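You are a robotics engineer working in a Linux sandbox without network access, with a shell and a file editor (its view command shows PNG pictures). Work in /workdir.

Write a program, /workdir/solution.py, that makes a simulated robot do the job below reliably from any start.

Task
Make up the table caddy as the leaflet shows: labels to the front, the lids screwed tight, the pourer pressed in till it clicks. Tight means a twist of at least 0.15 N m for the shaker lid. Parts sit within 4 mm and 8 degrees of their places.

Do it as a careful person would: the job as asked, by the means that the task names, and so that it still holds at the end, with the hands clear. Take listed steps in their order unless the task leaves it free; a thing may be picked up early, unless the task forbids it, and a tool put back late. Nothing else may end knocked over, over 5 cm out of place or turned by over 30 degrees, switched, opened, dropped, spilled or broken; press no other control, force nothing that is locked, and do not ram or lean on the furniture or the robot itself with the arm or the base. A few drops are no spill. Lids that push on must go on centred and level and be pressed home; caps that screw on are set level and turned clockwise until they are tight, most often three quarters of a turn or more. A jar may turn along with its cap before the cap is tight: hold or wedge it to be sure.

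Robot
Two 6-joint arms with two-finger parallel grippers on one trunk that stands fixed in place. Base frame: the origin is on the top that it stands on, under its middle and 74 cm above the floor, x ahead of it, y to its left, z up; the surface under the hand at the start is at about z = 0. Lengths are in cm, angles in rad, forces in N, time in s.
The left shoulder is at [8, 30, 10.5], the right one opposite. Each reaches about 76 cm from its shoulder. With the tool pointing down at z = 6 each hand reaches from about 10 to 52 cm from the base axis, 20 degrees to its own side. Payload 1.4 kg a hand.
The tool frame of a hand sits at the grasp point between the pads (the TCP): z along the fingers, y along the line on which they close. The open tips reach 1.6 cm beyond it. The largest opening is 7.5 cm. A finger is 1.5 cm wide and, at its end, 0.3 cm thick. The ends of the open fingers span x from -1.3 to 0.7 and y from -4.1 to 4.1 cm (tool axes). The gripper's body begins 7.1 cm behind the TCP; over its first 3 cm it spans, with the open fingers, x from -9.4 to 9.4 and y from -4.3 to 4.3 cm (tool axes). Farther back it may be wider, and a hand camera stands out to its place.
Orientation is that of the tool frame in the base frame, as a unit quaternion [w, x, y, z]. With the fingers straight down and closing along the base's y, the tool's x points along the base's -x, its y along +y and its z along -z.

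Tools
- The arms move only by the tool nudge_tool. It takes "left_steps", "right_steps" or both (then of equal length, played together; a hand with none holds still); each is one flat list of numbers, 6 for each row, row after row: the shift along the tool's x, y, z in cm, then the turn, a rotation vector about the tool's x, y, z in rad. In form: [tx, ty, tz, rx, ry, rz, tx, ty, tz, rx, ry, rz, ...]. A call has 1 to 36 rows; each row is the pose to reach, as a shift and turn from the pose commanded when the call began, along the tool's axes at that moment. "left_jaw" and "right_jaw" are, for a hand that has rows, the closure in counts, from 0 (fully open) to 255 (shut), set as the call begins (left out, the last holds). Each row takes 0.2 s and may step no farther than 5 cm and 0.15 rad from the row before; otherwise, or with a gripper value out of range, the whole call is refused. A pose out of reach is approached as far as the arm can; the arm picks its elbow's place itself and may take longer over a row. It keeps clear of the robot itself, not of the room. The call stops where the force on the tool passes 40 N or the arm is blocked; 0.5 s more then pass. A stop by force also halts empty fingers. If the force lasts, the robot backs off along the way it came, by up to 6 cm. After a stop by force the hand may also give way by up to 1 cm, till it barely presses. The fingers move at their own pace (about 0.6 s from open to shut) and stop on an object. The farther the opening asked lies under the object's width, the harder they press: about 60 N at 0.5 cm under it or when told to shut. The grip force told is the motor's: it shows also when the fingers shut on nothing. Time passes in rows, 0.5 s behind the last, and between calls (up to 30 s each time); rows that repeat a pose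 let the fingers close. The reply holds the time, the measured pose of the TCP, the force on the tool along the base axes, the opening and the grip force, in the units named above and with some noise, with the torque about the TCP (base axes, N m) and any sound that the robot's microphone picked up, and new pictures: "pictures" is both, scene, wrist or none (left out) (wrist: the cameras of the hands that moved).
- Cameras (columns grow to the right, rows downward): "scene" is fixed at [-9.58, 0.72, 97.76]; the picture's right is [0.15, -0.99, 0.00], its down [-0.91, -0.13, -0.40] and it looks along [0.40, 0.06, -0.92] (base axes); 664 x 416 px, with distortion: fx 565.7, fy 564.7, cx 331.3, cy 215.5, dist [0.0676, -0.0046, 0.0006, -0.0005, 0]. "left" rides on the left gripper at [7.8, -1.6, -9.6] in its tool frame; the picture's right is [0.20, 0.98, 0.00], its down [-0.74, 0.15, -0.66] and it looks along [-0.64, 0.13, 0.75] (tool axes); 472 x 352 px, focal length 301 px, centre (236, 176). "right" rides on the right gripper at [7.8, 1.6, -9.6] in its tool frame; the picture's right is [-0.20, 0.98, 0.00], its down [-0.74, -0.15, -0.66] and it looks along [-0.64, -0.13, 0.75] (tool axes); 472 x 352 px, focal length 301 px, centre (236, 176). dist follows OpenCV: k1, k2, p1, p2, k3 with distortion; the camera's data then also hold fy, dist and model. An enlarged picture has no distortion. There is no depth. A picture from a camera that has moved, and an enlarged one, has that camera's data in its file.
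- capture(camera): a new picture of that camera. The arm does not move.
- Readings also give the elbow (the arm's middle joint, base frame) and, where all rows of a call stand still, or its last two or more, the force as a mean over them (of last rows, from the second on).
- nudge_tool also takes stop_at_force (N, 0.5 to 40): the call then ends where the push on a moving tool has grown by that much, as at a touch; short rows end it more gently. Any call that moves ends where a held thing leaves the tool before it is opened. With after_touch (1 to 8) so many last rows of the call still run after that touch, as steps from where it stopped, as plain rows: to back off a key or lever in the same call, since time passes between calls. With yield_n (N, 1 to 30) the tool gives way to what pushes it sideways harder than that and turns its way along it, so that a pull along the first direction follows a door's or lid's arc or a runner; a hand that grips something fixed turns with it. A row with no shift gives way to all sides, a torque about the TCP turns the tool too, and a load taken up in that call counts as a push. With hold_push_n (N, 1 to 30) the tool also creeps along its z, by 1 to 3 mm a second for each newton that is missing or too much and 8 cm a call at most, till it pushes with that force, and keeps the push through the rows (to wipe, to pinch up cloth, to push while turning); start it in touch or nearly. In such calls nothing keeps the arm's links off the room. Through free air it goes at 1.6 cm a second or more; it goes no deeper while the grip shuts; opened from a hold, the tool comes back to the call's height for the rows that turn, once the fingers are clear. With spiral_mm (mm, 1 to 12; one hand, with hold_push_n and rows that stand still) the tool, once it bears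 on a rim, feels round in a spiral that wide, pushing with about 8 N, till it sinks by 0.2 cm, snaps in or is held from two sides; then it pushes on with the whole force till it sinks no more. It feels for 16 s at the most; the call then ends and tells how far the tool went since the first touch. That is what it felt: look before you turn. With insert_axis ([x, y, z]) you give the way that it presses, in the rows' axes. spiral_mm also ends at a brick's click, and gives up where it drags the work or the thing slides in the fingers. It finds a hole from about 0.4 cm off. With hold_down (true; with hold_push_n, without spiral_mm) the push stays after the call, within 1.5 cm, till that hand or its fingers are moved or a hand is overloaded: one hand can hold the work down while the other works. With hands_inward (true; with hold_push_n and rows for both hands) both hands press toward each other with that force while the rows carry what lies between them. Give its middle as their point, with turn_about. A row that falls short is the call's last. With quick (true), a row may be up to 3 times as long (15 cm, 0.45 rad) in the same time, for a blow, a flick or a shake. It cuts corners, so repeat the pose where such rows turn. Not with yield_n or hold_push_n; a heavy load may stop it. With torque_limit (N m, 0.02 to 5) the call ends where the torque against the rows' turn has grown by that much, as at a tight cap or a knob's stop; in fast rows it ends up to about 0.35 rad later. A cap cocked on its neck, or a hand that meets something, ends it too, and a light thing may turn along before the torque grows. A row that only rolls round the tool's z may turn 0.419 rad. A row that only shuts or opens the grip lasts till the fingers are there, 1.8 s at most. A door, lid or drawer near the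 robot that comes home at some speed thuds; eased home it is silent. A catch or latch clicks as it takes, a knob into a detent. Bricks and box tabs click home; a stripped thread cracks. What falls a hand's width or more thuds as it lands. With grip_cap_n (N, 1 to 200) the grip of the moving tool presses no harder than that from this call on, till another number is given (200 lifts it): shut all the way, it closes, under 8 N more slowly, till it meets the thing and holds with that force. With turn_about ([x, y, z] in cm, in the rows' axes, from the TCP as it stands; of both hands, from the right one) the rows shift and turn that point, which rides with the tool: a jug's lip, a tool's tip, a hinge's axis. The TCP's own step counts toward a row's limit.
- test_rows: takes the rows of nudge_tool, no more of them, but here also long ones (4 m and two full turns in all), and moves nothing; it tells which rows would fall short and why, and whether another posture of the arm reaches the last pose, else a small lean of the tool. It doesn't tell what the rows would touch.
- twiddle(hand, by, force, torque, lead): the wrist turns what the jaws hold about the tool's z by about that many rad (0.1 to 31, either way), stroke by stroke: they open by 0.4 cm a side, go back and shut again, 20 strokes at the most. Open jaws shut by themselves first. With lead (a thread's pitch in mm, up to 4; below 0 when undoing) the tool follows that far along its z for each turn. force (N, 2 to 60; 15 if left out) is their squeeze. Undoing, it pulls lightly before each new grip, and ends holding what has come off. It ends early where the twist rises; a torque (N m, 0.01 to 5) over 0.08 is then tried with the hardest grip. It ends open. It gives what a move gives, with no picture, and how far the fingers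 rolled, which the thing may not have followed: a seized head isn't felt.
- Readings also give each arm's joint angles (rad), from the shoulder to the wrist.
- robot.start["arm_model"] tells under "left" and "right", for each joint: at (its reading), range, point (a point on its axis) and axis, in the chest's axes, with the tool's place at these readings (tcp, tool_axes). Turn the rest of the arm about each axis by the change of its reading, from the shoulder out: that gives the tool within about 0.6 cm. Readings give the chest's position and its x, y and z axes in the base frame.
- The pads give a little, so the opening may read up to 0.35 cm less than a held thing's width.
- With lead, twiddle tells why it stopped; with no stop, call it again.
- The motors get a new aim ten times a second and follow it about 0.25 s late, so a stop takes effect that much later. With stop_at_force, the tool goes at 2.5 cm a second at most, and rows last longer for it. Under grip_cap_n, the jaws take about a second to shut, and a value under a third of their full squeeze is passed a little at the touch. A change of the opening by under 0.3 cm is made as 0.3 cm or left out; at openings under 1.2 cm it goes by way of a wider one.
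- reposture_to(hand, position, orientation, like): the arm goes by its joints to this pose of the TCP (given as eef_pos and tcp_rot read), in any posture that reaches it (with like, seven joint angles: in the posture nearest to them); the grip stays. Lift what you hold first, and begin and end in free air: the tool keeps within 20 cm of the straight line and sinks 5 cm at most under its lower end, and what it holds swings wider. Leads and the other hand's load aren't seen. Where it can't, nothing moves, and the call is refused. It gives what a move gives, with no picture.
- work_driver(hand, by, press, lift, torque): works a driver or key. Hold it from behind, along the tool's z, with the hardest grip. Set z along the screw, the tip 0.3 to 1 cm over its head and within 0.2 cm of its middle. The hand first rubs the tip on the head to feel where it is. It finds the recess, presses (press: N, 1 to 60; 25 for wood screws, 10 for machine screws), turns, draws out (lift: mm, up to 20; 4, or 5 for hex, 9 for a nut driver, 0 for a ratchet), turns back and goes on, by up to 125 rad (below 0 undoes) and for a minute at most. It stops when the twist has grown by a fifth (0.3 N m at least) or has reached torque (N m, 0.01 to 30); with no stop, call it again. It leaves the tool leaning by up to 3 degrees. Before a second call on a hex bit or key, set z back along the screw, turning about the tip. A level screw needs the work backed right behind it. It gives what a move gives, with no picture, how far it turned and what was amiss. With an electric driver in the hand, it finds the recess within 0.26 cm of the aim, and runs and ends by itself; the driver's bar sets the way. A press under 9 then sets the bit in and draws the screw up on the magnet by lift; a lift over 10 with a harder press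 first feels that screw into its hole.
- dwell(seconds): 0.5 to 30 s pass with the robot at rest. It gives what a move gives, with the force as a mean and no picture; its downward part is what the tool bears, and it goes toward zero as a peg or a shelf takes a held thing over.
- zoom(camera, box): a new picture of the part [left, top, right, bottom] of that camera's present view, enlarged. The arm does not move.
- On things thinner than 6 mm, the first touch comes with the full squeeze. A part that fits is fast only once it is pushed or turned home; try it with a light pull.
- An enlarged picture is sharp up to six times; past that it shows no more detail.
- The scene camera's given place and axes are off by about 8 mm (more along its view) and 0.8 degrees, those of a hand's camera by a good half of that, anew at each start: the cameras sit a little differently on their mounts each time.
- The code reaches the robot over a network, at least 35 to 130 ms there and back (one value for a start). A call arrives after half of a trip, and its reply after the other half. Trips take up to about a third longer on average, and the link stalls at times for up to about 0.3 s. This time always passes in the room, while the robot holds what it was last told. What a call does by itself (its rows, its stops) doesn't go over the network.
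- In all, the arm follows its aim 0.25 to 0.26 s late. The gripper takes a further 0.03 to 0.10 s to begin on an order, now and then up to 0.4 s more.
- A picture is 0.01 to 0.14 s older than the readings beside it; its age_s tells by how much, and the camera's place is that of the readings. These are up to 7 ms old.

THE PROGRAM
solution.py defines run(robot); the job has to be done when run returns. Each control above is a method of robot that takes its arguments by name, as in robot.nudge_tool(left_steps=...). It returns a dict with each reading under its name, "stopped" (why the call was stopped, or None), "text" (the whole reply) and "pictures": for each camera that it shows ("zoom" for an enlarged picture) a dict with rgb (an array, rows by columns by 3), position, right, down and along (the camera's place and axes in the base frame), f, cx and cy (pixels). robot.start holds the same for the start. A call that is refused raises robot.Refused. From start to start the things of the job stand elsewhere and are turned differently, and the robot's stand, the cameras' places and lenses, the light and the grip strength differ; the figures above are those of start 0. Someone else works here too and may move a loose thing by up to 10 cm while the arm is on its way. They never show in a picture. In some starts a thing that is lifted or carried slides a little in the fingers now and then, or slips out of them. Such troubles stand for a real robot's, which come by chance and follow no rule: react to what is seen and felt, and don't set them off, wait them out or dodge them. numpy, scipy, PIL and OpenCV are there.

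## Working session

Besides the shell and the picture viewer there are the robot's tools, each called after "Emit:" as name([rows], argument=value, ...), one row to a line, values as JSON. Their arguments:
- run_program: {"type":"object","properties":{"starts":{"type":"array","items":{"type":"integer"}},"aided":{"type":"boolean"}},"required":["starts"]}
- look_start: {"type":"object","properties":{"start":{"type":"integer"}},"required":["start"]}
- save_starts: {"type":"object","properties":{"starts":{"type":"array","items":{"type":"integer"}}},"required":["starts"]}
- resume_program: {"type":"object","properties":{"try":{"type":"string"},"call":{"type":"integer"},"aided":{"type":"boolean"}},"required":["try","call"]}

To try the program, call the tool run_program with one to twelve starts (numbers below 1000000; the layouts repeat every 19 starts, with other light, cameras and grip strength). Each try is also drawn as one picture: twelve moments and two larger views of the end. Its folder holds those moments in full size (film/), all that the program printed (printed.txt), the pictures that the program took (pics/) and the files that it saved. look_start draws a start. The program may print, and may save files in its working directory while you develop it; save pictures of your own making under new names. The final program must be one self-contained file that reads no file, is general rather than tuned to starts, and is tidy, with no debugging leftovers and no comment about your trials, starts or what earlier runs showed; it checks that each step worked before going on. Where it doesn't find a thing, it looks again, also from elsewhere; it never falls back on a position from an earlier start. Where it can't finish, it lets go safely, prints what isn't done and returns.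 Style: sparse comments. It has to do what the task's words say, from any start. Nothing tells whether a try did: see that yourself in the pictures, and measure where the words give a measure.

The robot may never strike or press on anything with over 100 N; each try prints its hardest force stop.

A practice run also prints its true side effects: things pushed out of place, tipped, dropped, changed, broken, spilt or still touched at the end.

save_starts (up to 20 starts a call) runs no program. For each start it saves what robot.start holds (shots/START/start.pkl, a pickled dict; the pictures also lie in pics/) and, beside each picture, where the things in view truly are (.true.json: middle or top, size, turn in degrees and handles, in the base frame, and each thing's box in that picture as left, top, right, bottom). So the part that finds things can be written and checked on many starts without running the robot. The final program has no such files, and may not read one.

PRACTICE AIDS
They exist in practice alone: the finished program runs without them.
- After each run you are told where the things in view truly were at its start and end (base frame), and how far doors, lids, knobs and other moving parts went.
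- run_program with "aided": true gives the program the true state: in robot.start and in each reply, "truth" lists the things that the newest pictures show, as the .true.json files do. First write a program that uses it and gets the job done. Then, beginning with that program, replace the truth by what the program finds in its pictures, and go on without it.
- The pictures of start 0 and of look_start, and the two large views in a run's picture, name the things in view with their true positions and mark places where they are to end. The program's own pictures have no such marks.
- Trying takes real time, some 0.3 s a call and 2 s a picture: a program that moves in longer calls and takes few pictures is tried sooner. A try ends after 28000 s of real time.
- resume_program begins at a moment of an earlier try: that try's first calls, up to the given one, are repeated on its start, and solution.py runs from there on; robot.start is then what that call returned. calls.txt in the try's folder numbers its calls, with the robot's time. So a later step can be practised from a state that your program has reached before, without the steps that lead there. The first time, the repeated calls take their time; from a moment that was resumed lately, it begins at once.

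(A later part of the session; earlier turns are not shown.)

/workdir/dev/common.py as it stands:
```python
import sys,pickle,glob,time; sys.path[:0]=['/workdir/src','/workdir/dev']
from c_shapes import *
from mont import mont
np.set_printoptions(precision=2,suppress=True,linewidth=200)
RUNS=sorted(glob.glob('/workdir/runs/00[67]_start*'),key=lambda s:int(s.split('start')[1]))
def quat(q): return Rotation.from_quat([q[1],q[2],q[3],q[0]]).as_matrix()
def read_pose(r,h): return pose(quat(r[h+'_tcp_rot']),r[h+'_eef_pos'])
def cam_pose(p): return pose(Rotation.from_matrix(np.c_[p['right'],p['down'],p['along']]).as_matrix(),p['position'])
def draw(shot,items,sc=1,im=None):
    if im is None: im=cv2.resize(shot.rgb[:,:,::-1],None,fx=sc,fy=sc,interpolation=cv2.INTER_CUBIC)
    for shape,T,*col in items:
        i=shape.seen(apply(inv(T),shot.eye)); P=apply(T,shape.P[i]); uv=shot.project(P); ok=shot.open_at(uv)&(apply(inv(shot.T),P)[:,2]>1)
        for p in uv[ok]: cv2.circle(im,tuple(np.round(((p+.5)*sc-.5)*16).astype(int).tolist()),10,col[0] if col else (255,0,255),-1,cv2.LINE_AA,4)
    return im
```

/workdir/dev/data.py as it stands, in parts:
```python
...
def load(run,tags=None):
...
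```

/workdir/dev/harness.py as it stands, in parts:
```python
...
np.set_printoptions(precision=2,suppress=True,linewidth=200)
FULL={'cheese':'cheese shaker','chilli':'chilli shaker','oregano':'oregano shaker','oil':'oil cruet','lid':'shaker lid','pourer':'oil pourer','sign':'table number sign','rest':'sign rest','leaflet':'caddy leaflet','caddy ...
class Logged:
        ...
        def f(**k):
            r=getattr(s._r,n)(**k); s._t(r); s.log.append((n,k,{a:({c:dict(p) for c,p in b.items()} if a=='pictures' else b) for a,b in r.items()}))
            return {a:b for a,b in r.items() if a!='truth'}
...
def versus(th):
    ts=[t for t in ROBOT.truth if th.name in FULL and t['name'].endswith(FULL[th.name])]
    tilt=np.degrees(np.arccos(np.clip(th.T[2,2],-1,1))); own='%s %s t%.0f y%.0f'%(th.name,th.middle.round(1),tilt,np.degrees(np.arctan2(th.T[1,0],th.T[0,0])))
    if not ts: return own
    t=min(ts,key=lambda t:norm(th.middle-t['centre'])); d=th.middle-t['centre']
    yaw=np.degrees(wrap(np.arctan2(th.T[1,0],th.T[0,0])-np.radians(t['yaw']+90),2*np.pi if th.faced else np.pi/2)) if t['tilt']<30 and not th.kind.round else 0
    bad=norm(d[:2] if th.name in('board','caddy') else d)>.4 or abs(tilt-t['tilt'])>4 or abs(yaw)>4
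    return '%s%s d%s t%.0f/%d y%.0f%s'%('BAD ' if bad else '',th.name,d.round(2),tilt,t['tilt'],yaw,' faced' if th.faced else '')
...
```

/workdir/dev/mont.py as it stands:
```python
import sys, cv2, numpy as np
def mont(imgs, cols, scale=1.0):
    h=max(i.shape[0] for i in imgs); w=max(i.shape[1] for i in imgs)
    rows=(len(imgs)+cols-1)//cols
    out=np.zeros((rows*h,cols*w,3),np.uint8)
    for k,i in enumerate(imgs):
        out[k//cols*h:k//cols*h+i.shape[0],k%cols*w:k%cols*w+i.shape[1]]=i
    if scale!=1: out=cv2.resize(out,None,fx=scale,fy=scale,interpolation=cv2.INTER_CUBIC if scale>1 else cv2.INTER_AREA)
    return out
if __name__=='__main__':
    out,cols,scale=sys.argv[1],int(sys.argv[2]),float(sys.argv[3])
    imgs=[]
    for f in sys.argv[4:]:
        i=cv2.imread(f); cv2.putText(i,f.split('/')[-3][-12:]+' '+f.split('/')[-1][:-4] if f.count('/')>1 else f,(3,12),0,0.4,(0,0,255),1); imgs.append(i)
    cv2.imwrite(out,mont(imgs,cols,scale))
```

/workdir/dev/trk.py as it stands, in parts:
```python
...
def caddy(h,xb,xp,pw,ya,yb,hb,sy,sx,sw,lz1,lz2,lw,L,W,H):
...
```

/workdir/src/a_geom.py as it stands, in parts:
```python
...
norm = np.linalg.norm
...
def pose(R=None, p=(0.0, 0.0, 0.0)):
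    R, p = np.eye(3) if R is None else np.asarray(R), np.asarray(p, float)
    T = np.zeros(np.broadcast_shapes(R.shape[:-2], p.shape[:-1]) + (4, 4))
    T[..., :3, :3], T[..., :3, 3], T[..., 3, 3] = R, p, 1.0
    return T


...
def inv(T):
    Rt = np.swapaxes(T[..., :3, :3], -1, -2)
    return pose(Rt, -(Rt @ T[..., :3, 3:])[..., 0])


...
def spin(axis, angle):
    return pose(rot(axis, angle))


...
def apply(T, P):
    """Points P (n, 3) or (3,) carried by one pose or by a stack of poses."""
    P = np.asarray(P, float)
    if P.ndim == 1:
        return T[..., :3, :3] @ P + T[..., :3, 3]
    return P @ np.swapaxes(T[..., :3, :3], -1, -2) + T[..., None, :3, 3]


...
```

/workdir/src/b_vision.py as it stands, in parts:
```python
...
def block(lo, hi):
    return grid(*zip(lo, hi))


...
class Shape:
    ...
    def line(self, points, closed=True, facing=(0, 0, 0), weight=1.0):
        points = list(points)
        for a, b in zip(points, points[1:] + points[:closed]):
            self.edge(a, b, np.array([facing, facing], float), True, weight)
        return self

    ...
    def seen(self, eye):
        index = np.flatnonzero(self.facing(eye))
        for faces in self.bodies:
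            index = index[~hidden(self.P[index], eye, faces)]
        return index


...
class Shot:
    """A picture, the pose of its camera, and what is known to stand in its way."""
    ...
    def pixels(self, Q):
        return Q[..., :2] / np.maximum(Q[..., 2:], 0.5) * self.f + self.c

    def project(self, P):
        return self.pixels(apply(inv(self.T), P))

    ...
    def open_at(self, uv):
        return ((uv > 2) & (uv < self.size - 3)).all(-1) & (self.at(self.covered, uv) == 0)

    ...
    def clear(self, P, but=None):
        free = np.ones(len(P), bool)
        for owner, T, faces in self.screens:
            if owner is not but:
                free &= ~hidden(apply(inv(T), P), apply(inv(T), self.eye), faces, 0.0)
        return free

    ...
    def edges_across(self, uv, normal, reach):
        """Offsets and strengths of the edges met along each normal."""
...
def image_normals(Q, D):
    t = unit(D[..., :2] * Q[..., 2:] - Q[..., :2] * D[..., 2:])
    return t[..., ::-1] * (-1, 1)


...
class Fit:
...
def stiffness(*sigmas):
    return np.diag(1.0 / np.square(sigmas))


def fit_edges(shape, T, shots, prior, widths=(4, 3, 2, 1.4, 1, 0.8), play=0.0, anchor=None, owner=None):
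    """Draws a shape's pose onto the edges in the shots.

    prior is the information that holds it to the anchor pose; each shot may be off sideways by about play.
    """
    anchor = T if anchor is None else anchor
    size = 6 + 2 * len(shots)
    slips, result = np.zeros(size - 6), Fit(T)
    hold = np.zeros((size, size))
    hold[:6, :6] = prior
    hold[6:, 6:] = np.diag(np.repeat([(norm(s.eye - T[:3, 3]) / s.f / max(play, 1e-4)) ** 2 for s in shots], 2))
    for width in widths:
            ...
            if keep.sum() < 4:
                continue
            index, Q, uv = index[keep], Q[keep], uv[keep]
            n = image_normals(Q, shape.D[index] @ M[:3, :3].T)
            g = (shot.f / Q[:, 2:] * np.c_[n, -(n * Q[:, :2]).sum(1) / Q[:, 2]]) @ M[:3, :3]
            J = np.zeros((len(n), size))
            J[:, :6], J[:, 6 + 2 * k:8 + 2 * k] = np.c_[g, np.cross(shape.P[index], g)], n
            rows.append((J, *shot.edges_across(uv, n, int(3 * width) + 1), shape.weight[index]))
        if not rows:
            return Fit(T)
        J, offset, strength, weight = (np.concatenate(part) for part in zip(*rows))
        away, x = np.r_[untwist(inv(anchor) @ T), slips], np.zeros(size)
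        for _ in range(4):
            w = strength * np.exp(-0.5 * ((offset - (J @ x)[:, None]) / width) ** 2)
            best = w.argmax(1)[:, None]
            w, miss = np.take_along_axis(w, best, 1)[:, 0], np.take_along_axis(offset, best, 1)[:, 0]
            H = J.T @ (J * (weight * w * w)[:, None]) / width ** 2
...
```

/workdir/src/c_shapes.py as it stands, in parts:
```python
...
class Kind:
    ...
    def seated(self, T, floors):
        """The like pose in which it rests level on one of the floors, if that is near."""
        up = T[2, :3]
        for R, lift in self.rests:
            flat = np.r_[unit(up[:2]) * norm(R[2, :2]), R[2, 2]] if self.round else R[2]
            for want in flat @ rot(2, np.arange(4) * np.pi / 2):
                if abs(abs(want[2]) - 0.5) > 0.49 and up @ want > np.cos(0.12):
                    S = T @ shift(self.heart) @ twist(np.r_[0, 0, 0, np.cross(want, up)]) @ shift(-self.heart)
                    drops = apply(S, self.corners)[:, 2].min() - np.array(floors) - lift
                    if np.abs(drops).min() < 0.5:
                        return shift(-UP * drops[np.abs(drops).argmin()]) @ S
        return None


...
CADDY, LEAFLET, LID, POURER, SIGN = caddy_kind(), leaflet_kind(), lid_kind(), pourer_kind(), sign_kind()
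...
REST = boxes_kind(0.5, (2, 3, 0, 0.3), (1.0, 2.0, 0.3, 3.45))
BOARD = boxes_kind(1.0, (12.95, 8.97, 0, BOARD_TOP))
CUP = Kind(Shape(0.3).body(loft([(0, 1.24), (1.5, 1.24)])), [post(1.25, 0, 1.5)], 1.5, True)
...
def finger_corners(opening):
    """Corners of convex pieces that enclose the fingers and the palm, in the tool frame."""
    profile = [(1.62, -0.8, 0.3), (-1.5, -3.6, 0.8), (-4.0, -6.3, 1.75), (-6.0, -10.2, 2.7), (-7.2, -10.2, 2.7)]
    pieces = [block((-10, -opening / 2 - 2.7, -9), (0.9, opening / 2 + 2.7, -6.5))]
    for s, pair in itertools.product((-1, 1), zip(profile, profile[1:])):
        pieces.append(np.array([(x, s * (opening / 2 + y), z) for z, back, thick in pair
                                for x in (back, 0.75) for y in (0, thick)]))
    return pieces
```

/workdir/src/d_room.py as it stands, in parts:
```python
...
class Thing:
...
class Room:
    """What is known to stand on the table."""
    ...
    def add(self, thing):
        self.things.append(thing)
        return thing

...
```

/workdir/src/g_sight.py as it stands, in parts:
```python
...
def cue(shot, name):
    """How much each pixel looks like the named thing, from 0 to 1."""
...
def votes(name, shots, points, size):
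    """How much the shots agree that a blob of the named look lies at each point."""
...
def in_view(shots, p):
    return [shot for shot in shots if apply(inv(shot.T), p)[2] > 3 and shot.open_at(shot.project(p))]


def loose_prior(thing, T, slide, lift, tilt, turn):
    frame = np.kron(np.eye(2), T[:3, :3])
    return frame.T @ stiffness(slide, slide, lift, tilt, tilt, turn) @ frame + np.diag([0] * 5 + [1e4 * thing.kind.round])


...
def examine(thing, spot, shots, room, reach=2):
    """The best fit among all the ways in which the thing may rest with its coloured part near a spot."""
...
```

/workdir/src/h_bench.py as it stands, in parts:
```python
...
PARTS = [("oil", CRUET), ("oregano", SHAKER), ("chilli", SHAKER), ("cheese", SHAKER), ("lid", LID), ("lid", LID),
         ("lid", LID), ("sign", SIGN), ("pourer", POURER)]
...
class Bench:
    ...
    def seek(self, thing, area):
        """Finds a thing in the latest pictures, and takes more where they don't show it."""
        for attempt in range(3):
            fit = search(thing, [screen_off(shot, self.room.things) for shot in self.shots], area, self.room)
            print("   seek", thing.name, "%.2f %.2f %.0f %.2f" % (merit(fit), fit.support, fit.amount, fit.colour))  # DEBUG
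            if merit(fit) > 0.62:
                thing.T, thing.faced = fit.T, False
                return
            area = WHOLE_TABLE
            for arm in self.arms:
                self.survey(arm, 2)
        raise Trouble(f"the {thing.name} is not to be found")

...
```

View /workdir/runs/011_start11/film.png

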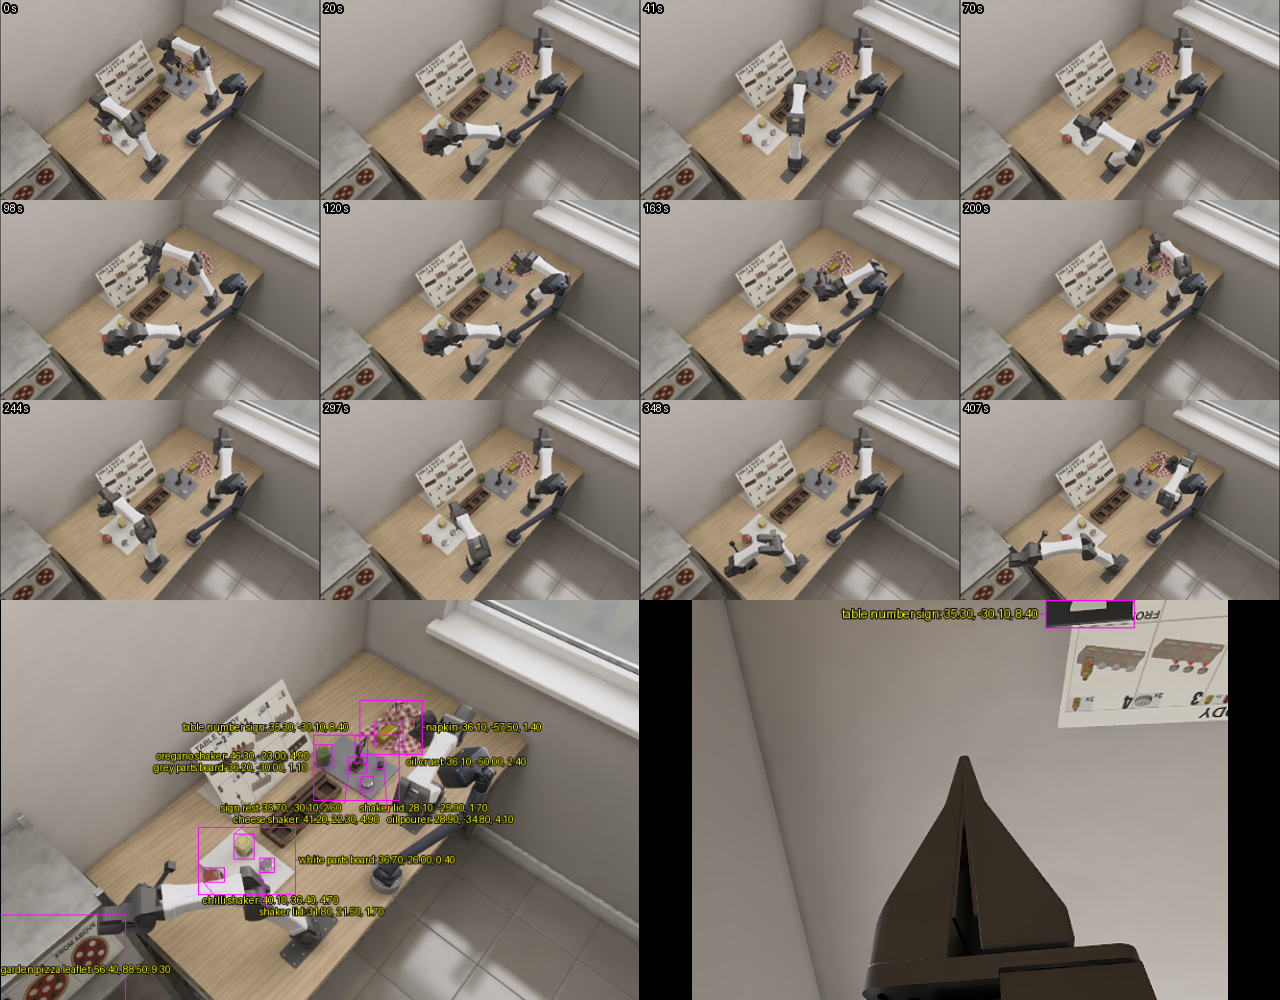

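```bash
cd /workdir && export OMP_NUM_THREADS=1 OPENBLAS_NUM_THREADS=1 && cat > dev/p5.py <<'E'
from data import *
import json
ims=[]
for n in (1,11,15,13,9,6):
    d=pickle.load(open(f'/workdir/shots/{n}/start.pkl','rb')); p=d['pictures']['scene']; s=Shot(p,cam_pose(p))
    ts=[t for c in('scene','left','right') for t in json.load(open(f'/workdir/shots/{n}/pics/000_{c}.true.json'))['things']]; c=[t for t in ts if t['name']=='table caddy'][0]['centre']
    xs=np.arange(60,-60,-1/3); ys=np.arange(110,-110,-1/3); P=np.stack(np.broadcast_arrays(xs[:,None]+c[0],ys[None]+c[1],0.),-1)
    uv=s.project(P.reshape(-1,3)).reshape(P.shape[:2]+(2,)).astype(np.float32); im=cv2.remap(s.rgb[:,:,::-1].copy(),uv[...,0],uv[...,1],cv2.INTER_LINEAR)
    for y in range(-100,101,20): cv2.line(im,((110-y)*3,0),((110-y)*3,360),(0,0,255)); cv2.putText(im,str(y),((110-y)*3+2,350),0,.4,(0,255,255))
    for x in range(-40,60,20): cv2.line(im,(0,(60-x)*3),(660,(60-x)*3),(0,0,255)); cv2.putText(im,str(x),(2,(60-x)*3),0,.4,(0,255,255))
    cv2.putText(im,f'{n} {c}',(200,15),0,.5,(255,0,0)); ims.append(im)
cv2.imwrite('v/a.png',mont(ims,2))
E
python dev/p5.py
```

```text
(no output)
```

View /workdir/v/a.png

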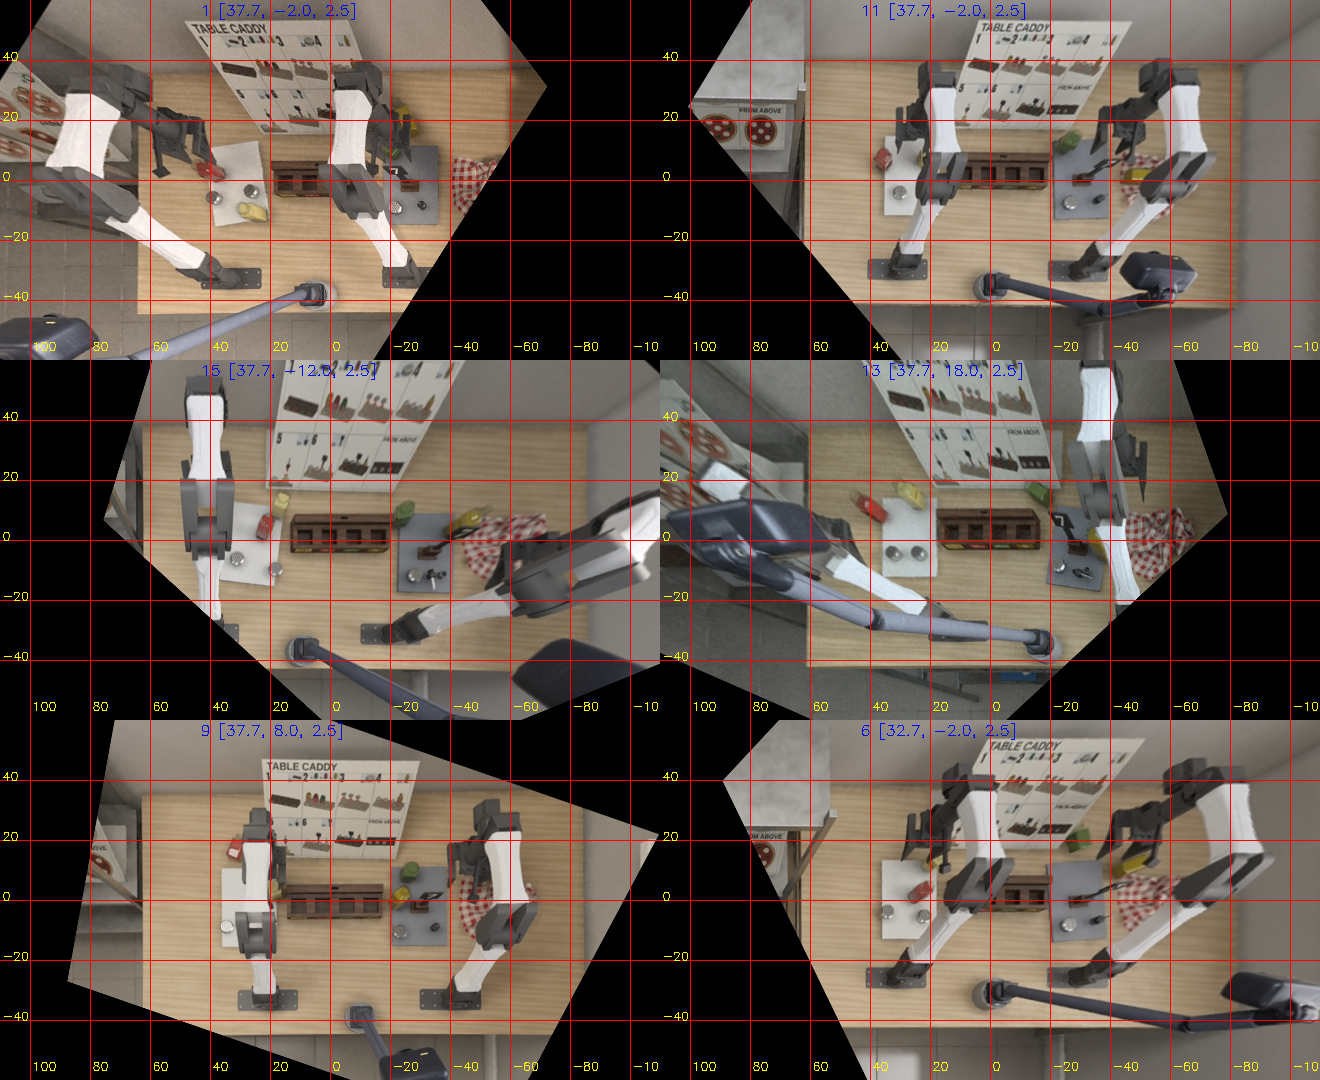

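```bash
cd /workdir && export OMP_NUM_THREADS=1 OPENBLAS_NUM_THREADS=1
cat > dev/see.py <<'E'
from common import *
from h_bench import *
from types import SimpleNamespace as NS
KINDS=dict(PARTS,caddy=CADDY,leaflet=LEAFLET,board=BOARD,cup=CUP,rest=REST)
exec(open('/workdir/dev/harness.py').read().split('_run=run')[0])
def shot(d):
    s=Shot(d,d['T']); s.covered=d['covered']; s.arm=NS(tint=d['tint'],side=d['side']); return s
def see(run):
    global ROBOT
    D=pickle.load(open(f'/workdir/runs/{run}/see.pkl','rb')); ROBOT=NS(truth=D['truth']); room=Room()
    for n,T in D['first']: room.add(Thing(n,KINDS[n],T))
    return D,room,[shot(d) for d in D['shots']]
def vs(th): return versus(th)
E
cat > dev/p6.py <<'E'
from see import *
D,room,shots=see('011_start11'); ims=[]
for s in shots:
    im=draw(s,[(t.kind.shape,t.T) for t in room.things]); c=cue(s,'sign').astype(np.float32)*(s.covered==0); im[...,0]=im[...,0]*(1-c)+255*c; ims.append(im)
cv2.imwrite('v/a.png',mont(ims,5,.7))
print(votes('sign',shots,np.array([[35.7,-30.1,z] for z in (9,10,11,12,13,14)]),1.5))
th=room['sign']; room.things.remove(room['rest']); f=examine(th,np.array([35.7,-30.1,12.8]),in_view(shots,np.array([35.7,-30.1,12.8]))[:5],room); th.T=f.T; print(vs(th),f.support,f.amount,f.colour)
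E
python dev/p6.py
```

```text
[0.51 0.47 0.39 0.41 0.41 0.37]
BAD sign d[ 0.55 -0.02 -0.48] t0/4 y0 0.7374452528209777 371.0 0.6821888940666688
```

View /workdir/v/a.png

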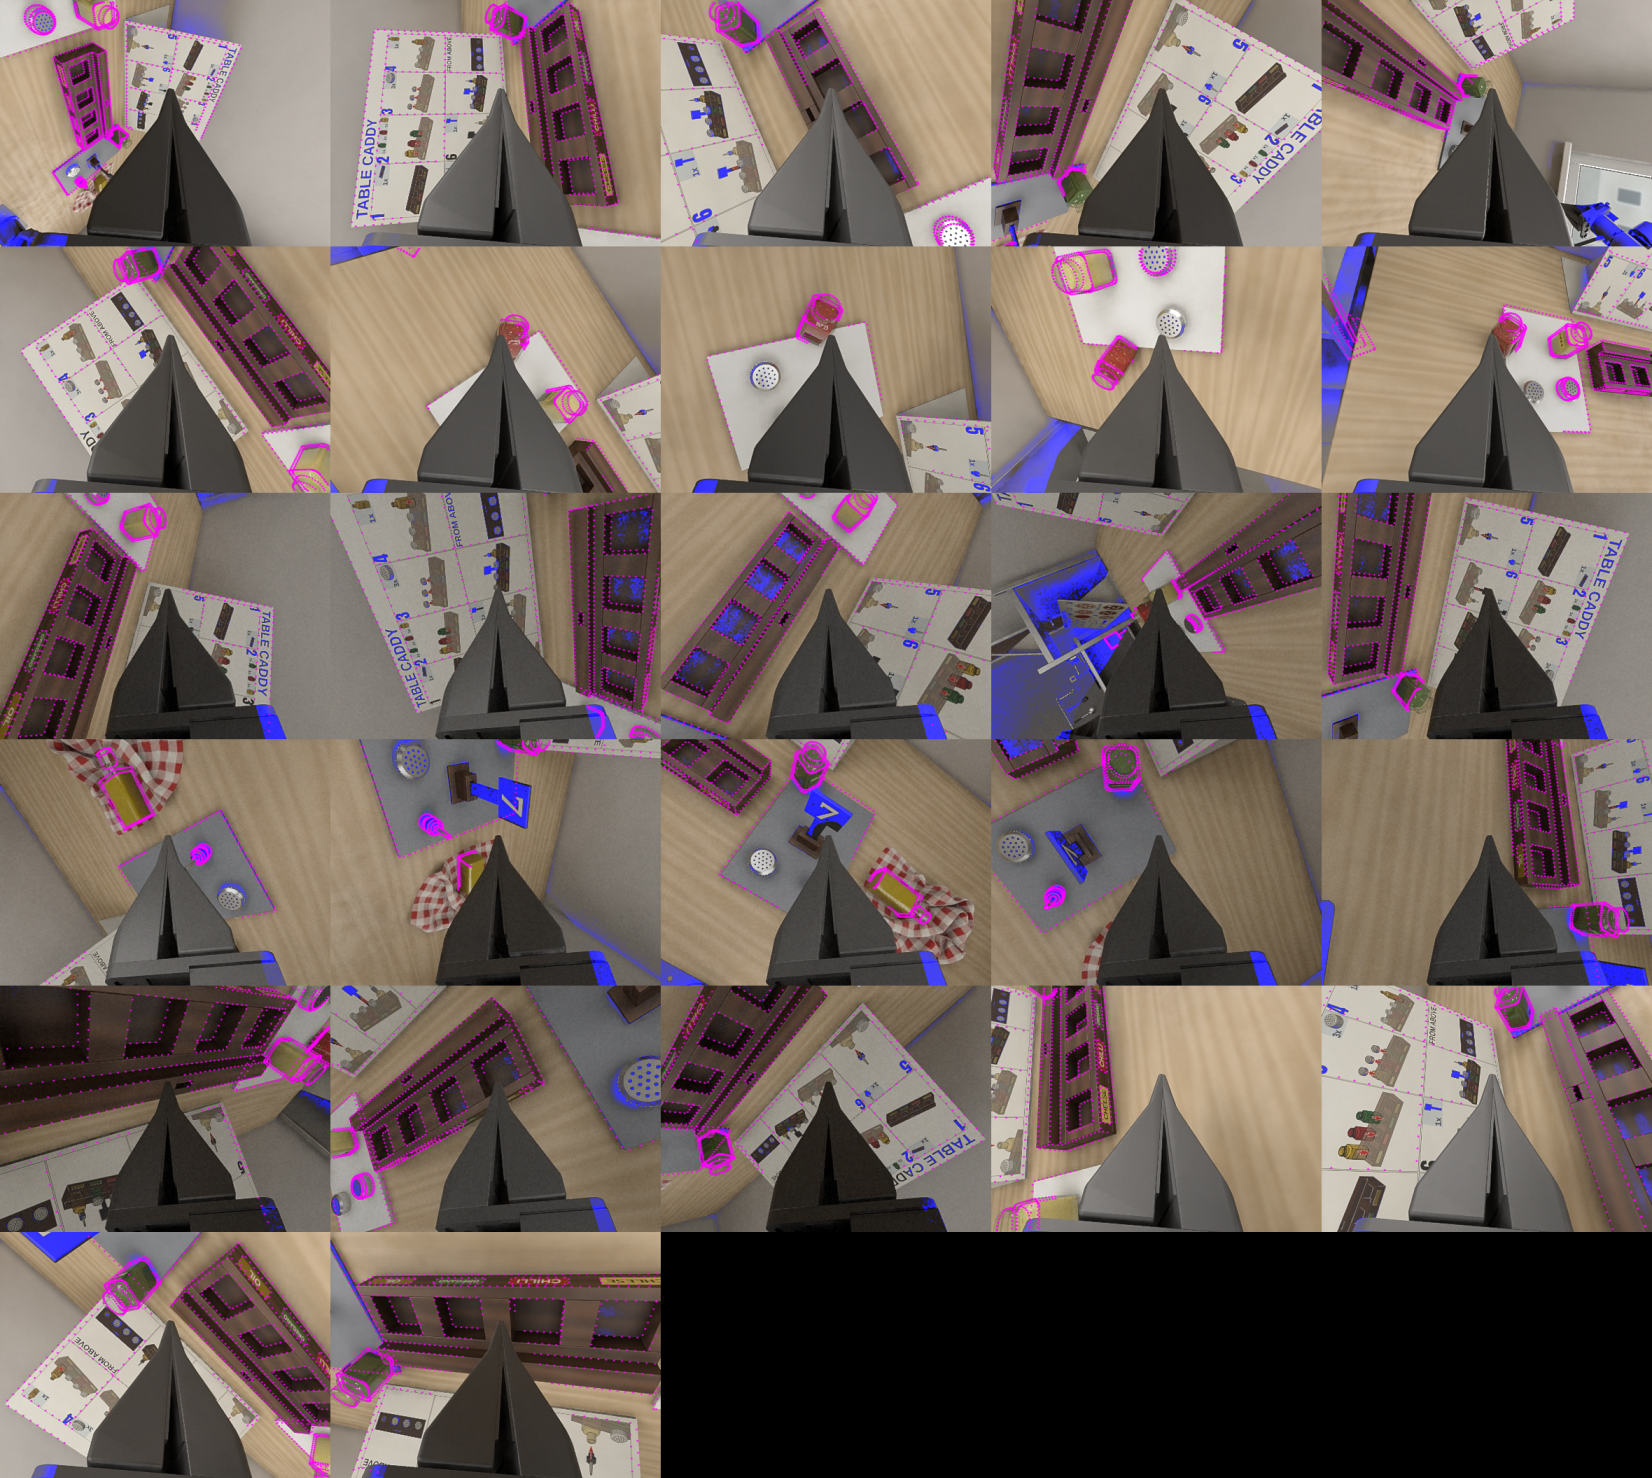

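```bash
cd /workdir && export OMP_NUM_THREADS=1 OPENBLAS_NUM_THREADS=1 && cat > dev/p6.py <<'E'
from see import *
D,room,shots=see('011_start18'); ims=[]
th=room['oil']; th.T=dict(D['things'])['oil']; ss=[shot(d) for n,d in D['close'] if n=='oil']+in_view(shots,th.heart)[:3]
print(th.T)
for s in ss[:2]: ims+=[s.rgb[:,:,::-1],draw(s,[(th.kind.shape,th.T)])]
for a in np.arange(0,90,10):
  for z in (2.3,2.9):
    T=th.T@spin(2,np.radians(a)); T[2,3]=z; f=fit_edges(th.kind.shape,T,ss,loose_prior(th,T,1,.25,.1,.3),(6,4,3,2,1.4,1),.05); print(a,z,f.T[2],'%.2f'%f.support,f.T[:3,3])
cv2.imwrite('v/a.png',mont(ims,2,1.5))
E
python dev/p6.py
```

```text
[[  0.02   0.01   1.    51.3 ]
 [  0.72   0.69  -0.02 -23.11]
 [ -0.69   0.72   0.     2.33]
 [  0.     0.     0.     1.  ]]
0 2.3 [-0.68  0.73  0.01  2.24] 0.55 [ 51.23 -23.03   2.24]
0 2.9 [-0.69  0.73  0.01  2.27] 0.55 [ 51.2  -23.03   2.27]
10 2.3 [-0.68  0.73  0.02  2.28] 0.55 [ 51.12 -22.98   2.28]
10 2.9 [-0.68  0.73  0.01  2.27] 0.54 [ 51.19 -23.02   2.27]
20 2.3 [-0.59  0.81  0.03  2.09] 0.52 [ 51.2  -22.95   2.09]
20 2.9 [-0.62  0.78  0.01  2.3 ] 0.51 [ 51.13 -23.     2.3 ]
30 2.3 [-0.41  0.91  0.02  2.06] 0.47 [ 51.27 -22.96   2.06]
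30 2.9 [-0.26  0.97 -0.    2.61] 0.43 [ 51.22 -23.18   2.61]
40 2.3 [-0.25  0.97  0.01  2.18] 0.44 [ 51.3  -23.03   2.18]
40 2.9 [-0.16  0.99 -0.    2.69] 0.43 [ 51.19 -23.2    2.69]
50 2.3 [-0.07  1.    0.02  2.09] 0.40 [ 51.35 -23.12   2.09]
50 2.9 [-0.03  1.   -0.01  2.82] 0.40 [ 51.16 -23.21   2.82]
60 2.3 [0.36 0.93 0.03 2.08] 0.41 [ 51.27 -23.32   2.08]
60 2.9 [0.13 0.99 0.01 2.59] 0.37 [ 51.21 -23.4    2.59]
70 2.3 [0.66 0.75 0.03 2.06] 0.52 [ 51.25 -23.     2.06]
70 2.9 [0.71 0.71 0.   2.4 ] 0.54 [ 51.15 -23.04   2.4 ]
80 2.3 [0.73 0.69 0.02 2.29] 0.55 [ 51.12 -22.98   2.29]
80 2.9 [ 0.71  0.71 -0.    2.41] 0.54 [ 51.16 -23.03   2.41]
```

View /workdir/v/a.png

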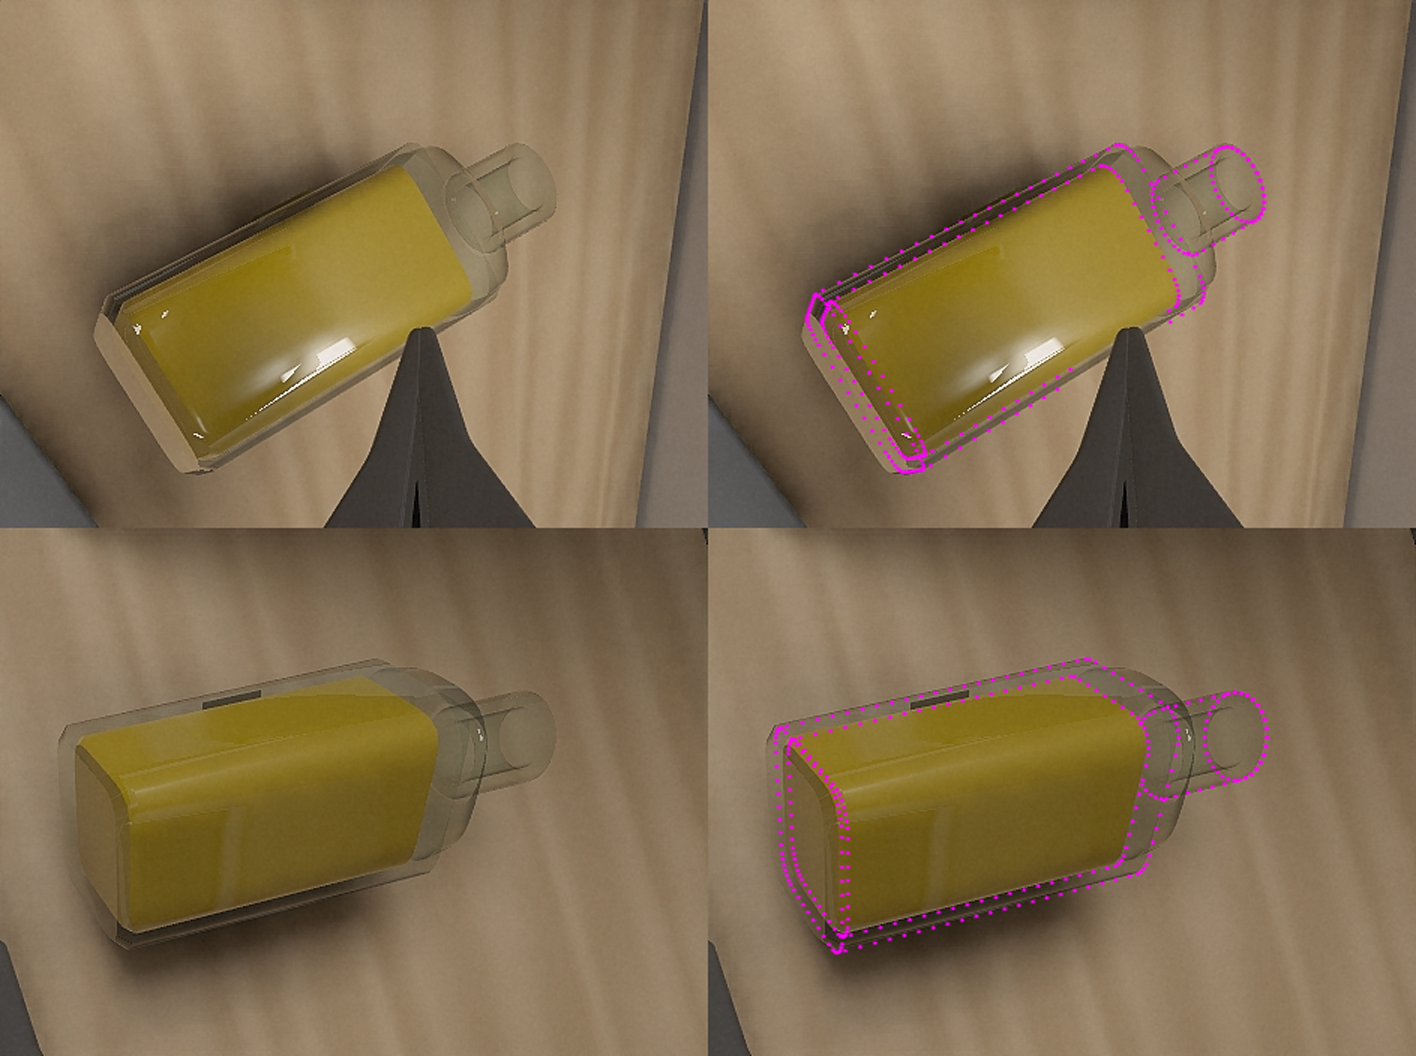

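```bash
cd /workdir && export OMP_NUM_THREADS=1 OPENBLAS_NUM_THREADS=1 && python - <<'E'
p='/workdir/src/b_vision.py'; s=open(p).read()
a=s.index("    prior is the information"); b=s.index("        if not rows:")
s=s[:a]+'''    prior is the information that holds it to the anchor pose. Each shot may be off sideways by about play,
    and in scale to match.
    """
    anchor, play = T if anchor is None else anchor, max(play, 1e-4)
    size = 6 + 3 * len(shots)
    slips, result = np.zeros(size - 6), Fit(T)
    hold = np.zeros((size, size))
    hold[:6, :6] = prior
    hold[6:, 6:] = stiffness(*np.ravel([[play * s.f / norm(s.eye - T[:3, 3])] * 2 + [play / 4] for s in shots]))
    for width in widths:
        rows = []
        for k, shot in enumerate(shots):
            M = inv(shot.T) @ T
            index = shape.seen(inv(M)[:3, 3])
            Q = apply(M, shape.P[index])
            spread = shot.pixels(Q) - shot.pixels(apply(M, shape.P.mean(0)))
            uv = shot.pixels(Q) + slips[3 * k:3 * k + 2] + slips[3 * k + 2] * spread
            keep = shot.open_at(uv) & (Q[:, 2] > 1) & shot.clear(apply(T, shape.P[index]), owner)
            if keep.sum() < 4:
                continue
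            index, Q, uv = index[keep], Q[keep], uv[keep]
            n = image_normals(Q, shape.D[index] @ M[:3, :3].T)
            g = (shot.f / Q[:, 2:] * np.c_[n, -(n * Q[:, :2]).sum(1) / Q[:, 2]]) @ M[:3, :3]
            J = np.zeros((len(n), size))
            J[:, :6] = np.c_[g, np.cross(shape.P[index], g)]
            J[:, 6 + 3 * k:9 + 3 * k] = np.c_[n, (n * spread[keep]).sum(1)]
            rows.append((J, *shot.edges_across(uv, n, int(3 * width) + 1), shape.weight[index]))
'''+s[b:]
open(p,'w').write(s)
p='/workdir/src/c_shapes.py'; s=open(p).read()
s=s.replace("block((-10, -opening / 2 - 2.7, -9), (0.9, opening / 2 + 2.7, -6.5))","block((-10, -max(opening / 2 + 2.7, 5.2), -9), (0.9, max(opening / 2 + 2.7, 5.2), -6.5))")
s=s.replace("if np.abs(drops).min() < 0.5:","if np.abs(drops).min() < 0.8:")
open(p,'w').write(s)
E
cat > dev/p6.py <<'E'
from see import *
D,room,shots=see('011_start18'); ims=[]
th=room['oil']; th.T=dict(D['things'])['oil']; ss=[shot(d) for n,d in D['close'] if n=='oil']
T=th.T.copy(); T[:3,3]=[50.8,-23.2,2.95]
for s in ss:
    f=fit_edges(th.kind.shape,T,[s],loose_prior(th,T,1,.01,.002,.1),(6,4,3,2,1.4,1),.0); print(f.T[:3,3],f.support); ims.append(draw(s,[(th.kind.shape,f.T)],2))
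D,room,shots=see('011_start11'); th=room['oil']; th.T=dict(D['things'])['oil']; ss=[shot(d) for n,d in D['close'] if n=='oil']
for s in ss[:2]:
    f=fit_edges(th.kind.shape,th.T,[s],loose_prior(th,T,1,.01,.002,.1),(6,4,3,2,1.4,1),.0); print(f.T[:3,3],f.support); ims.append(draw(s,[(th.kind.shape,f.T)],2))
cv2.imwrite('v/a.png',mont(ims,2,.85))
E
python dev/p6.py
```

```text
[ 50.63 -22.64   2.95] 0.40431998888791776
[ 50.81 -23.09   2.95] 0.3971033945876517
[ 36.48 -43.97   2.09] 0.5555679771627335
[ 36.44 -44.09   2.07] 0.5162593228753908
```

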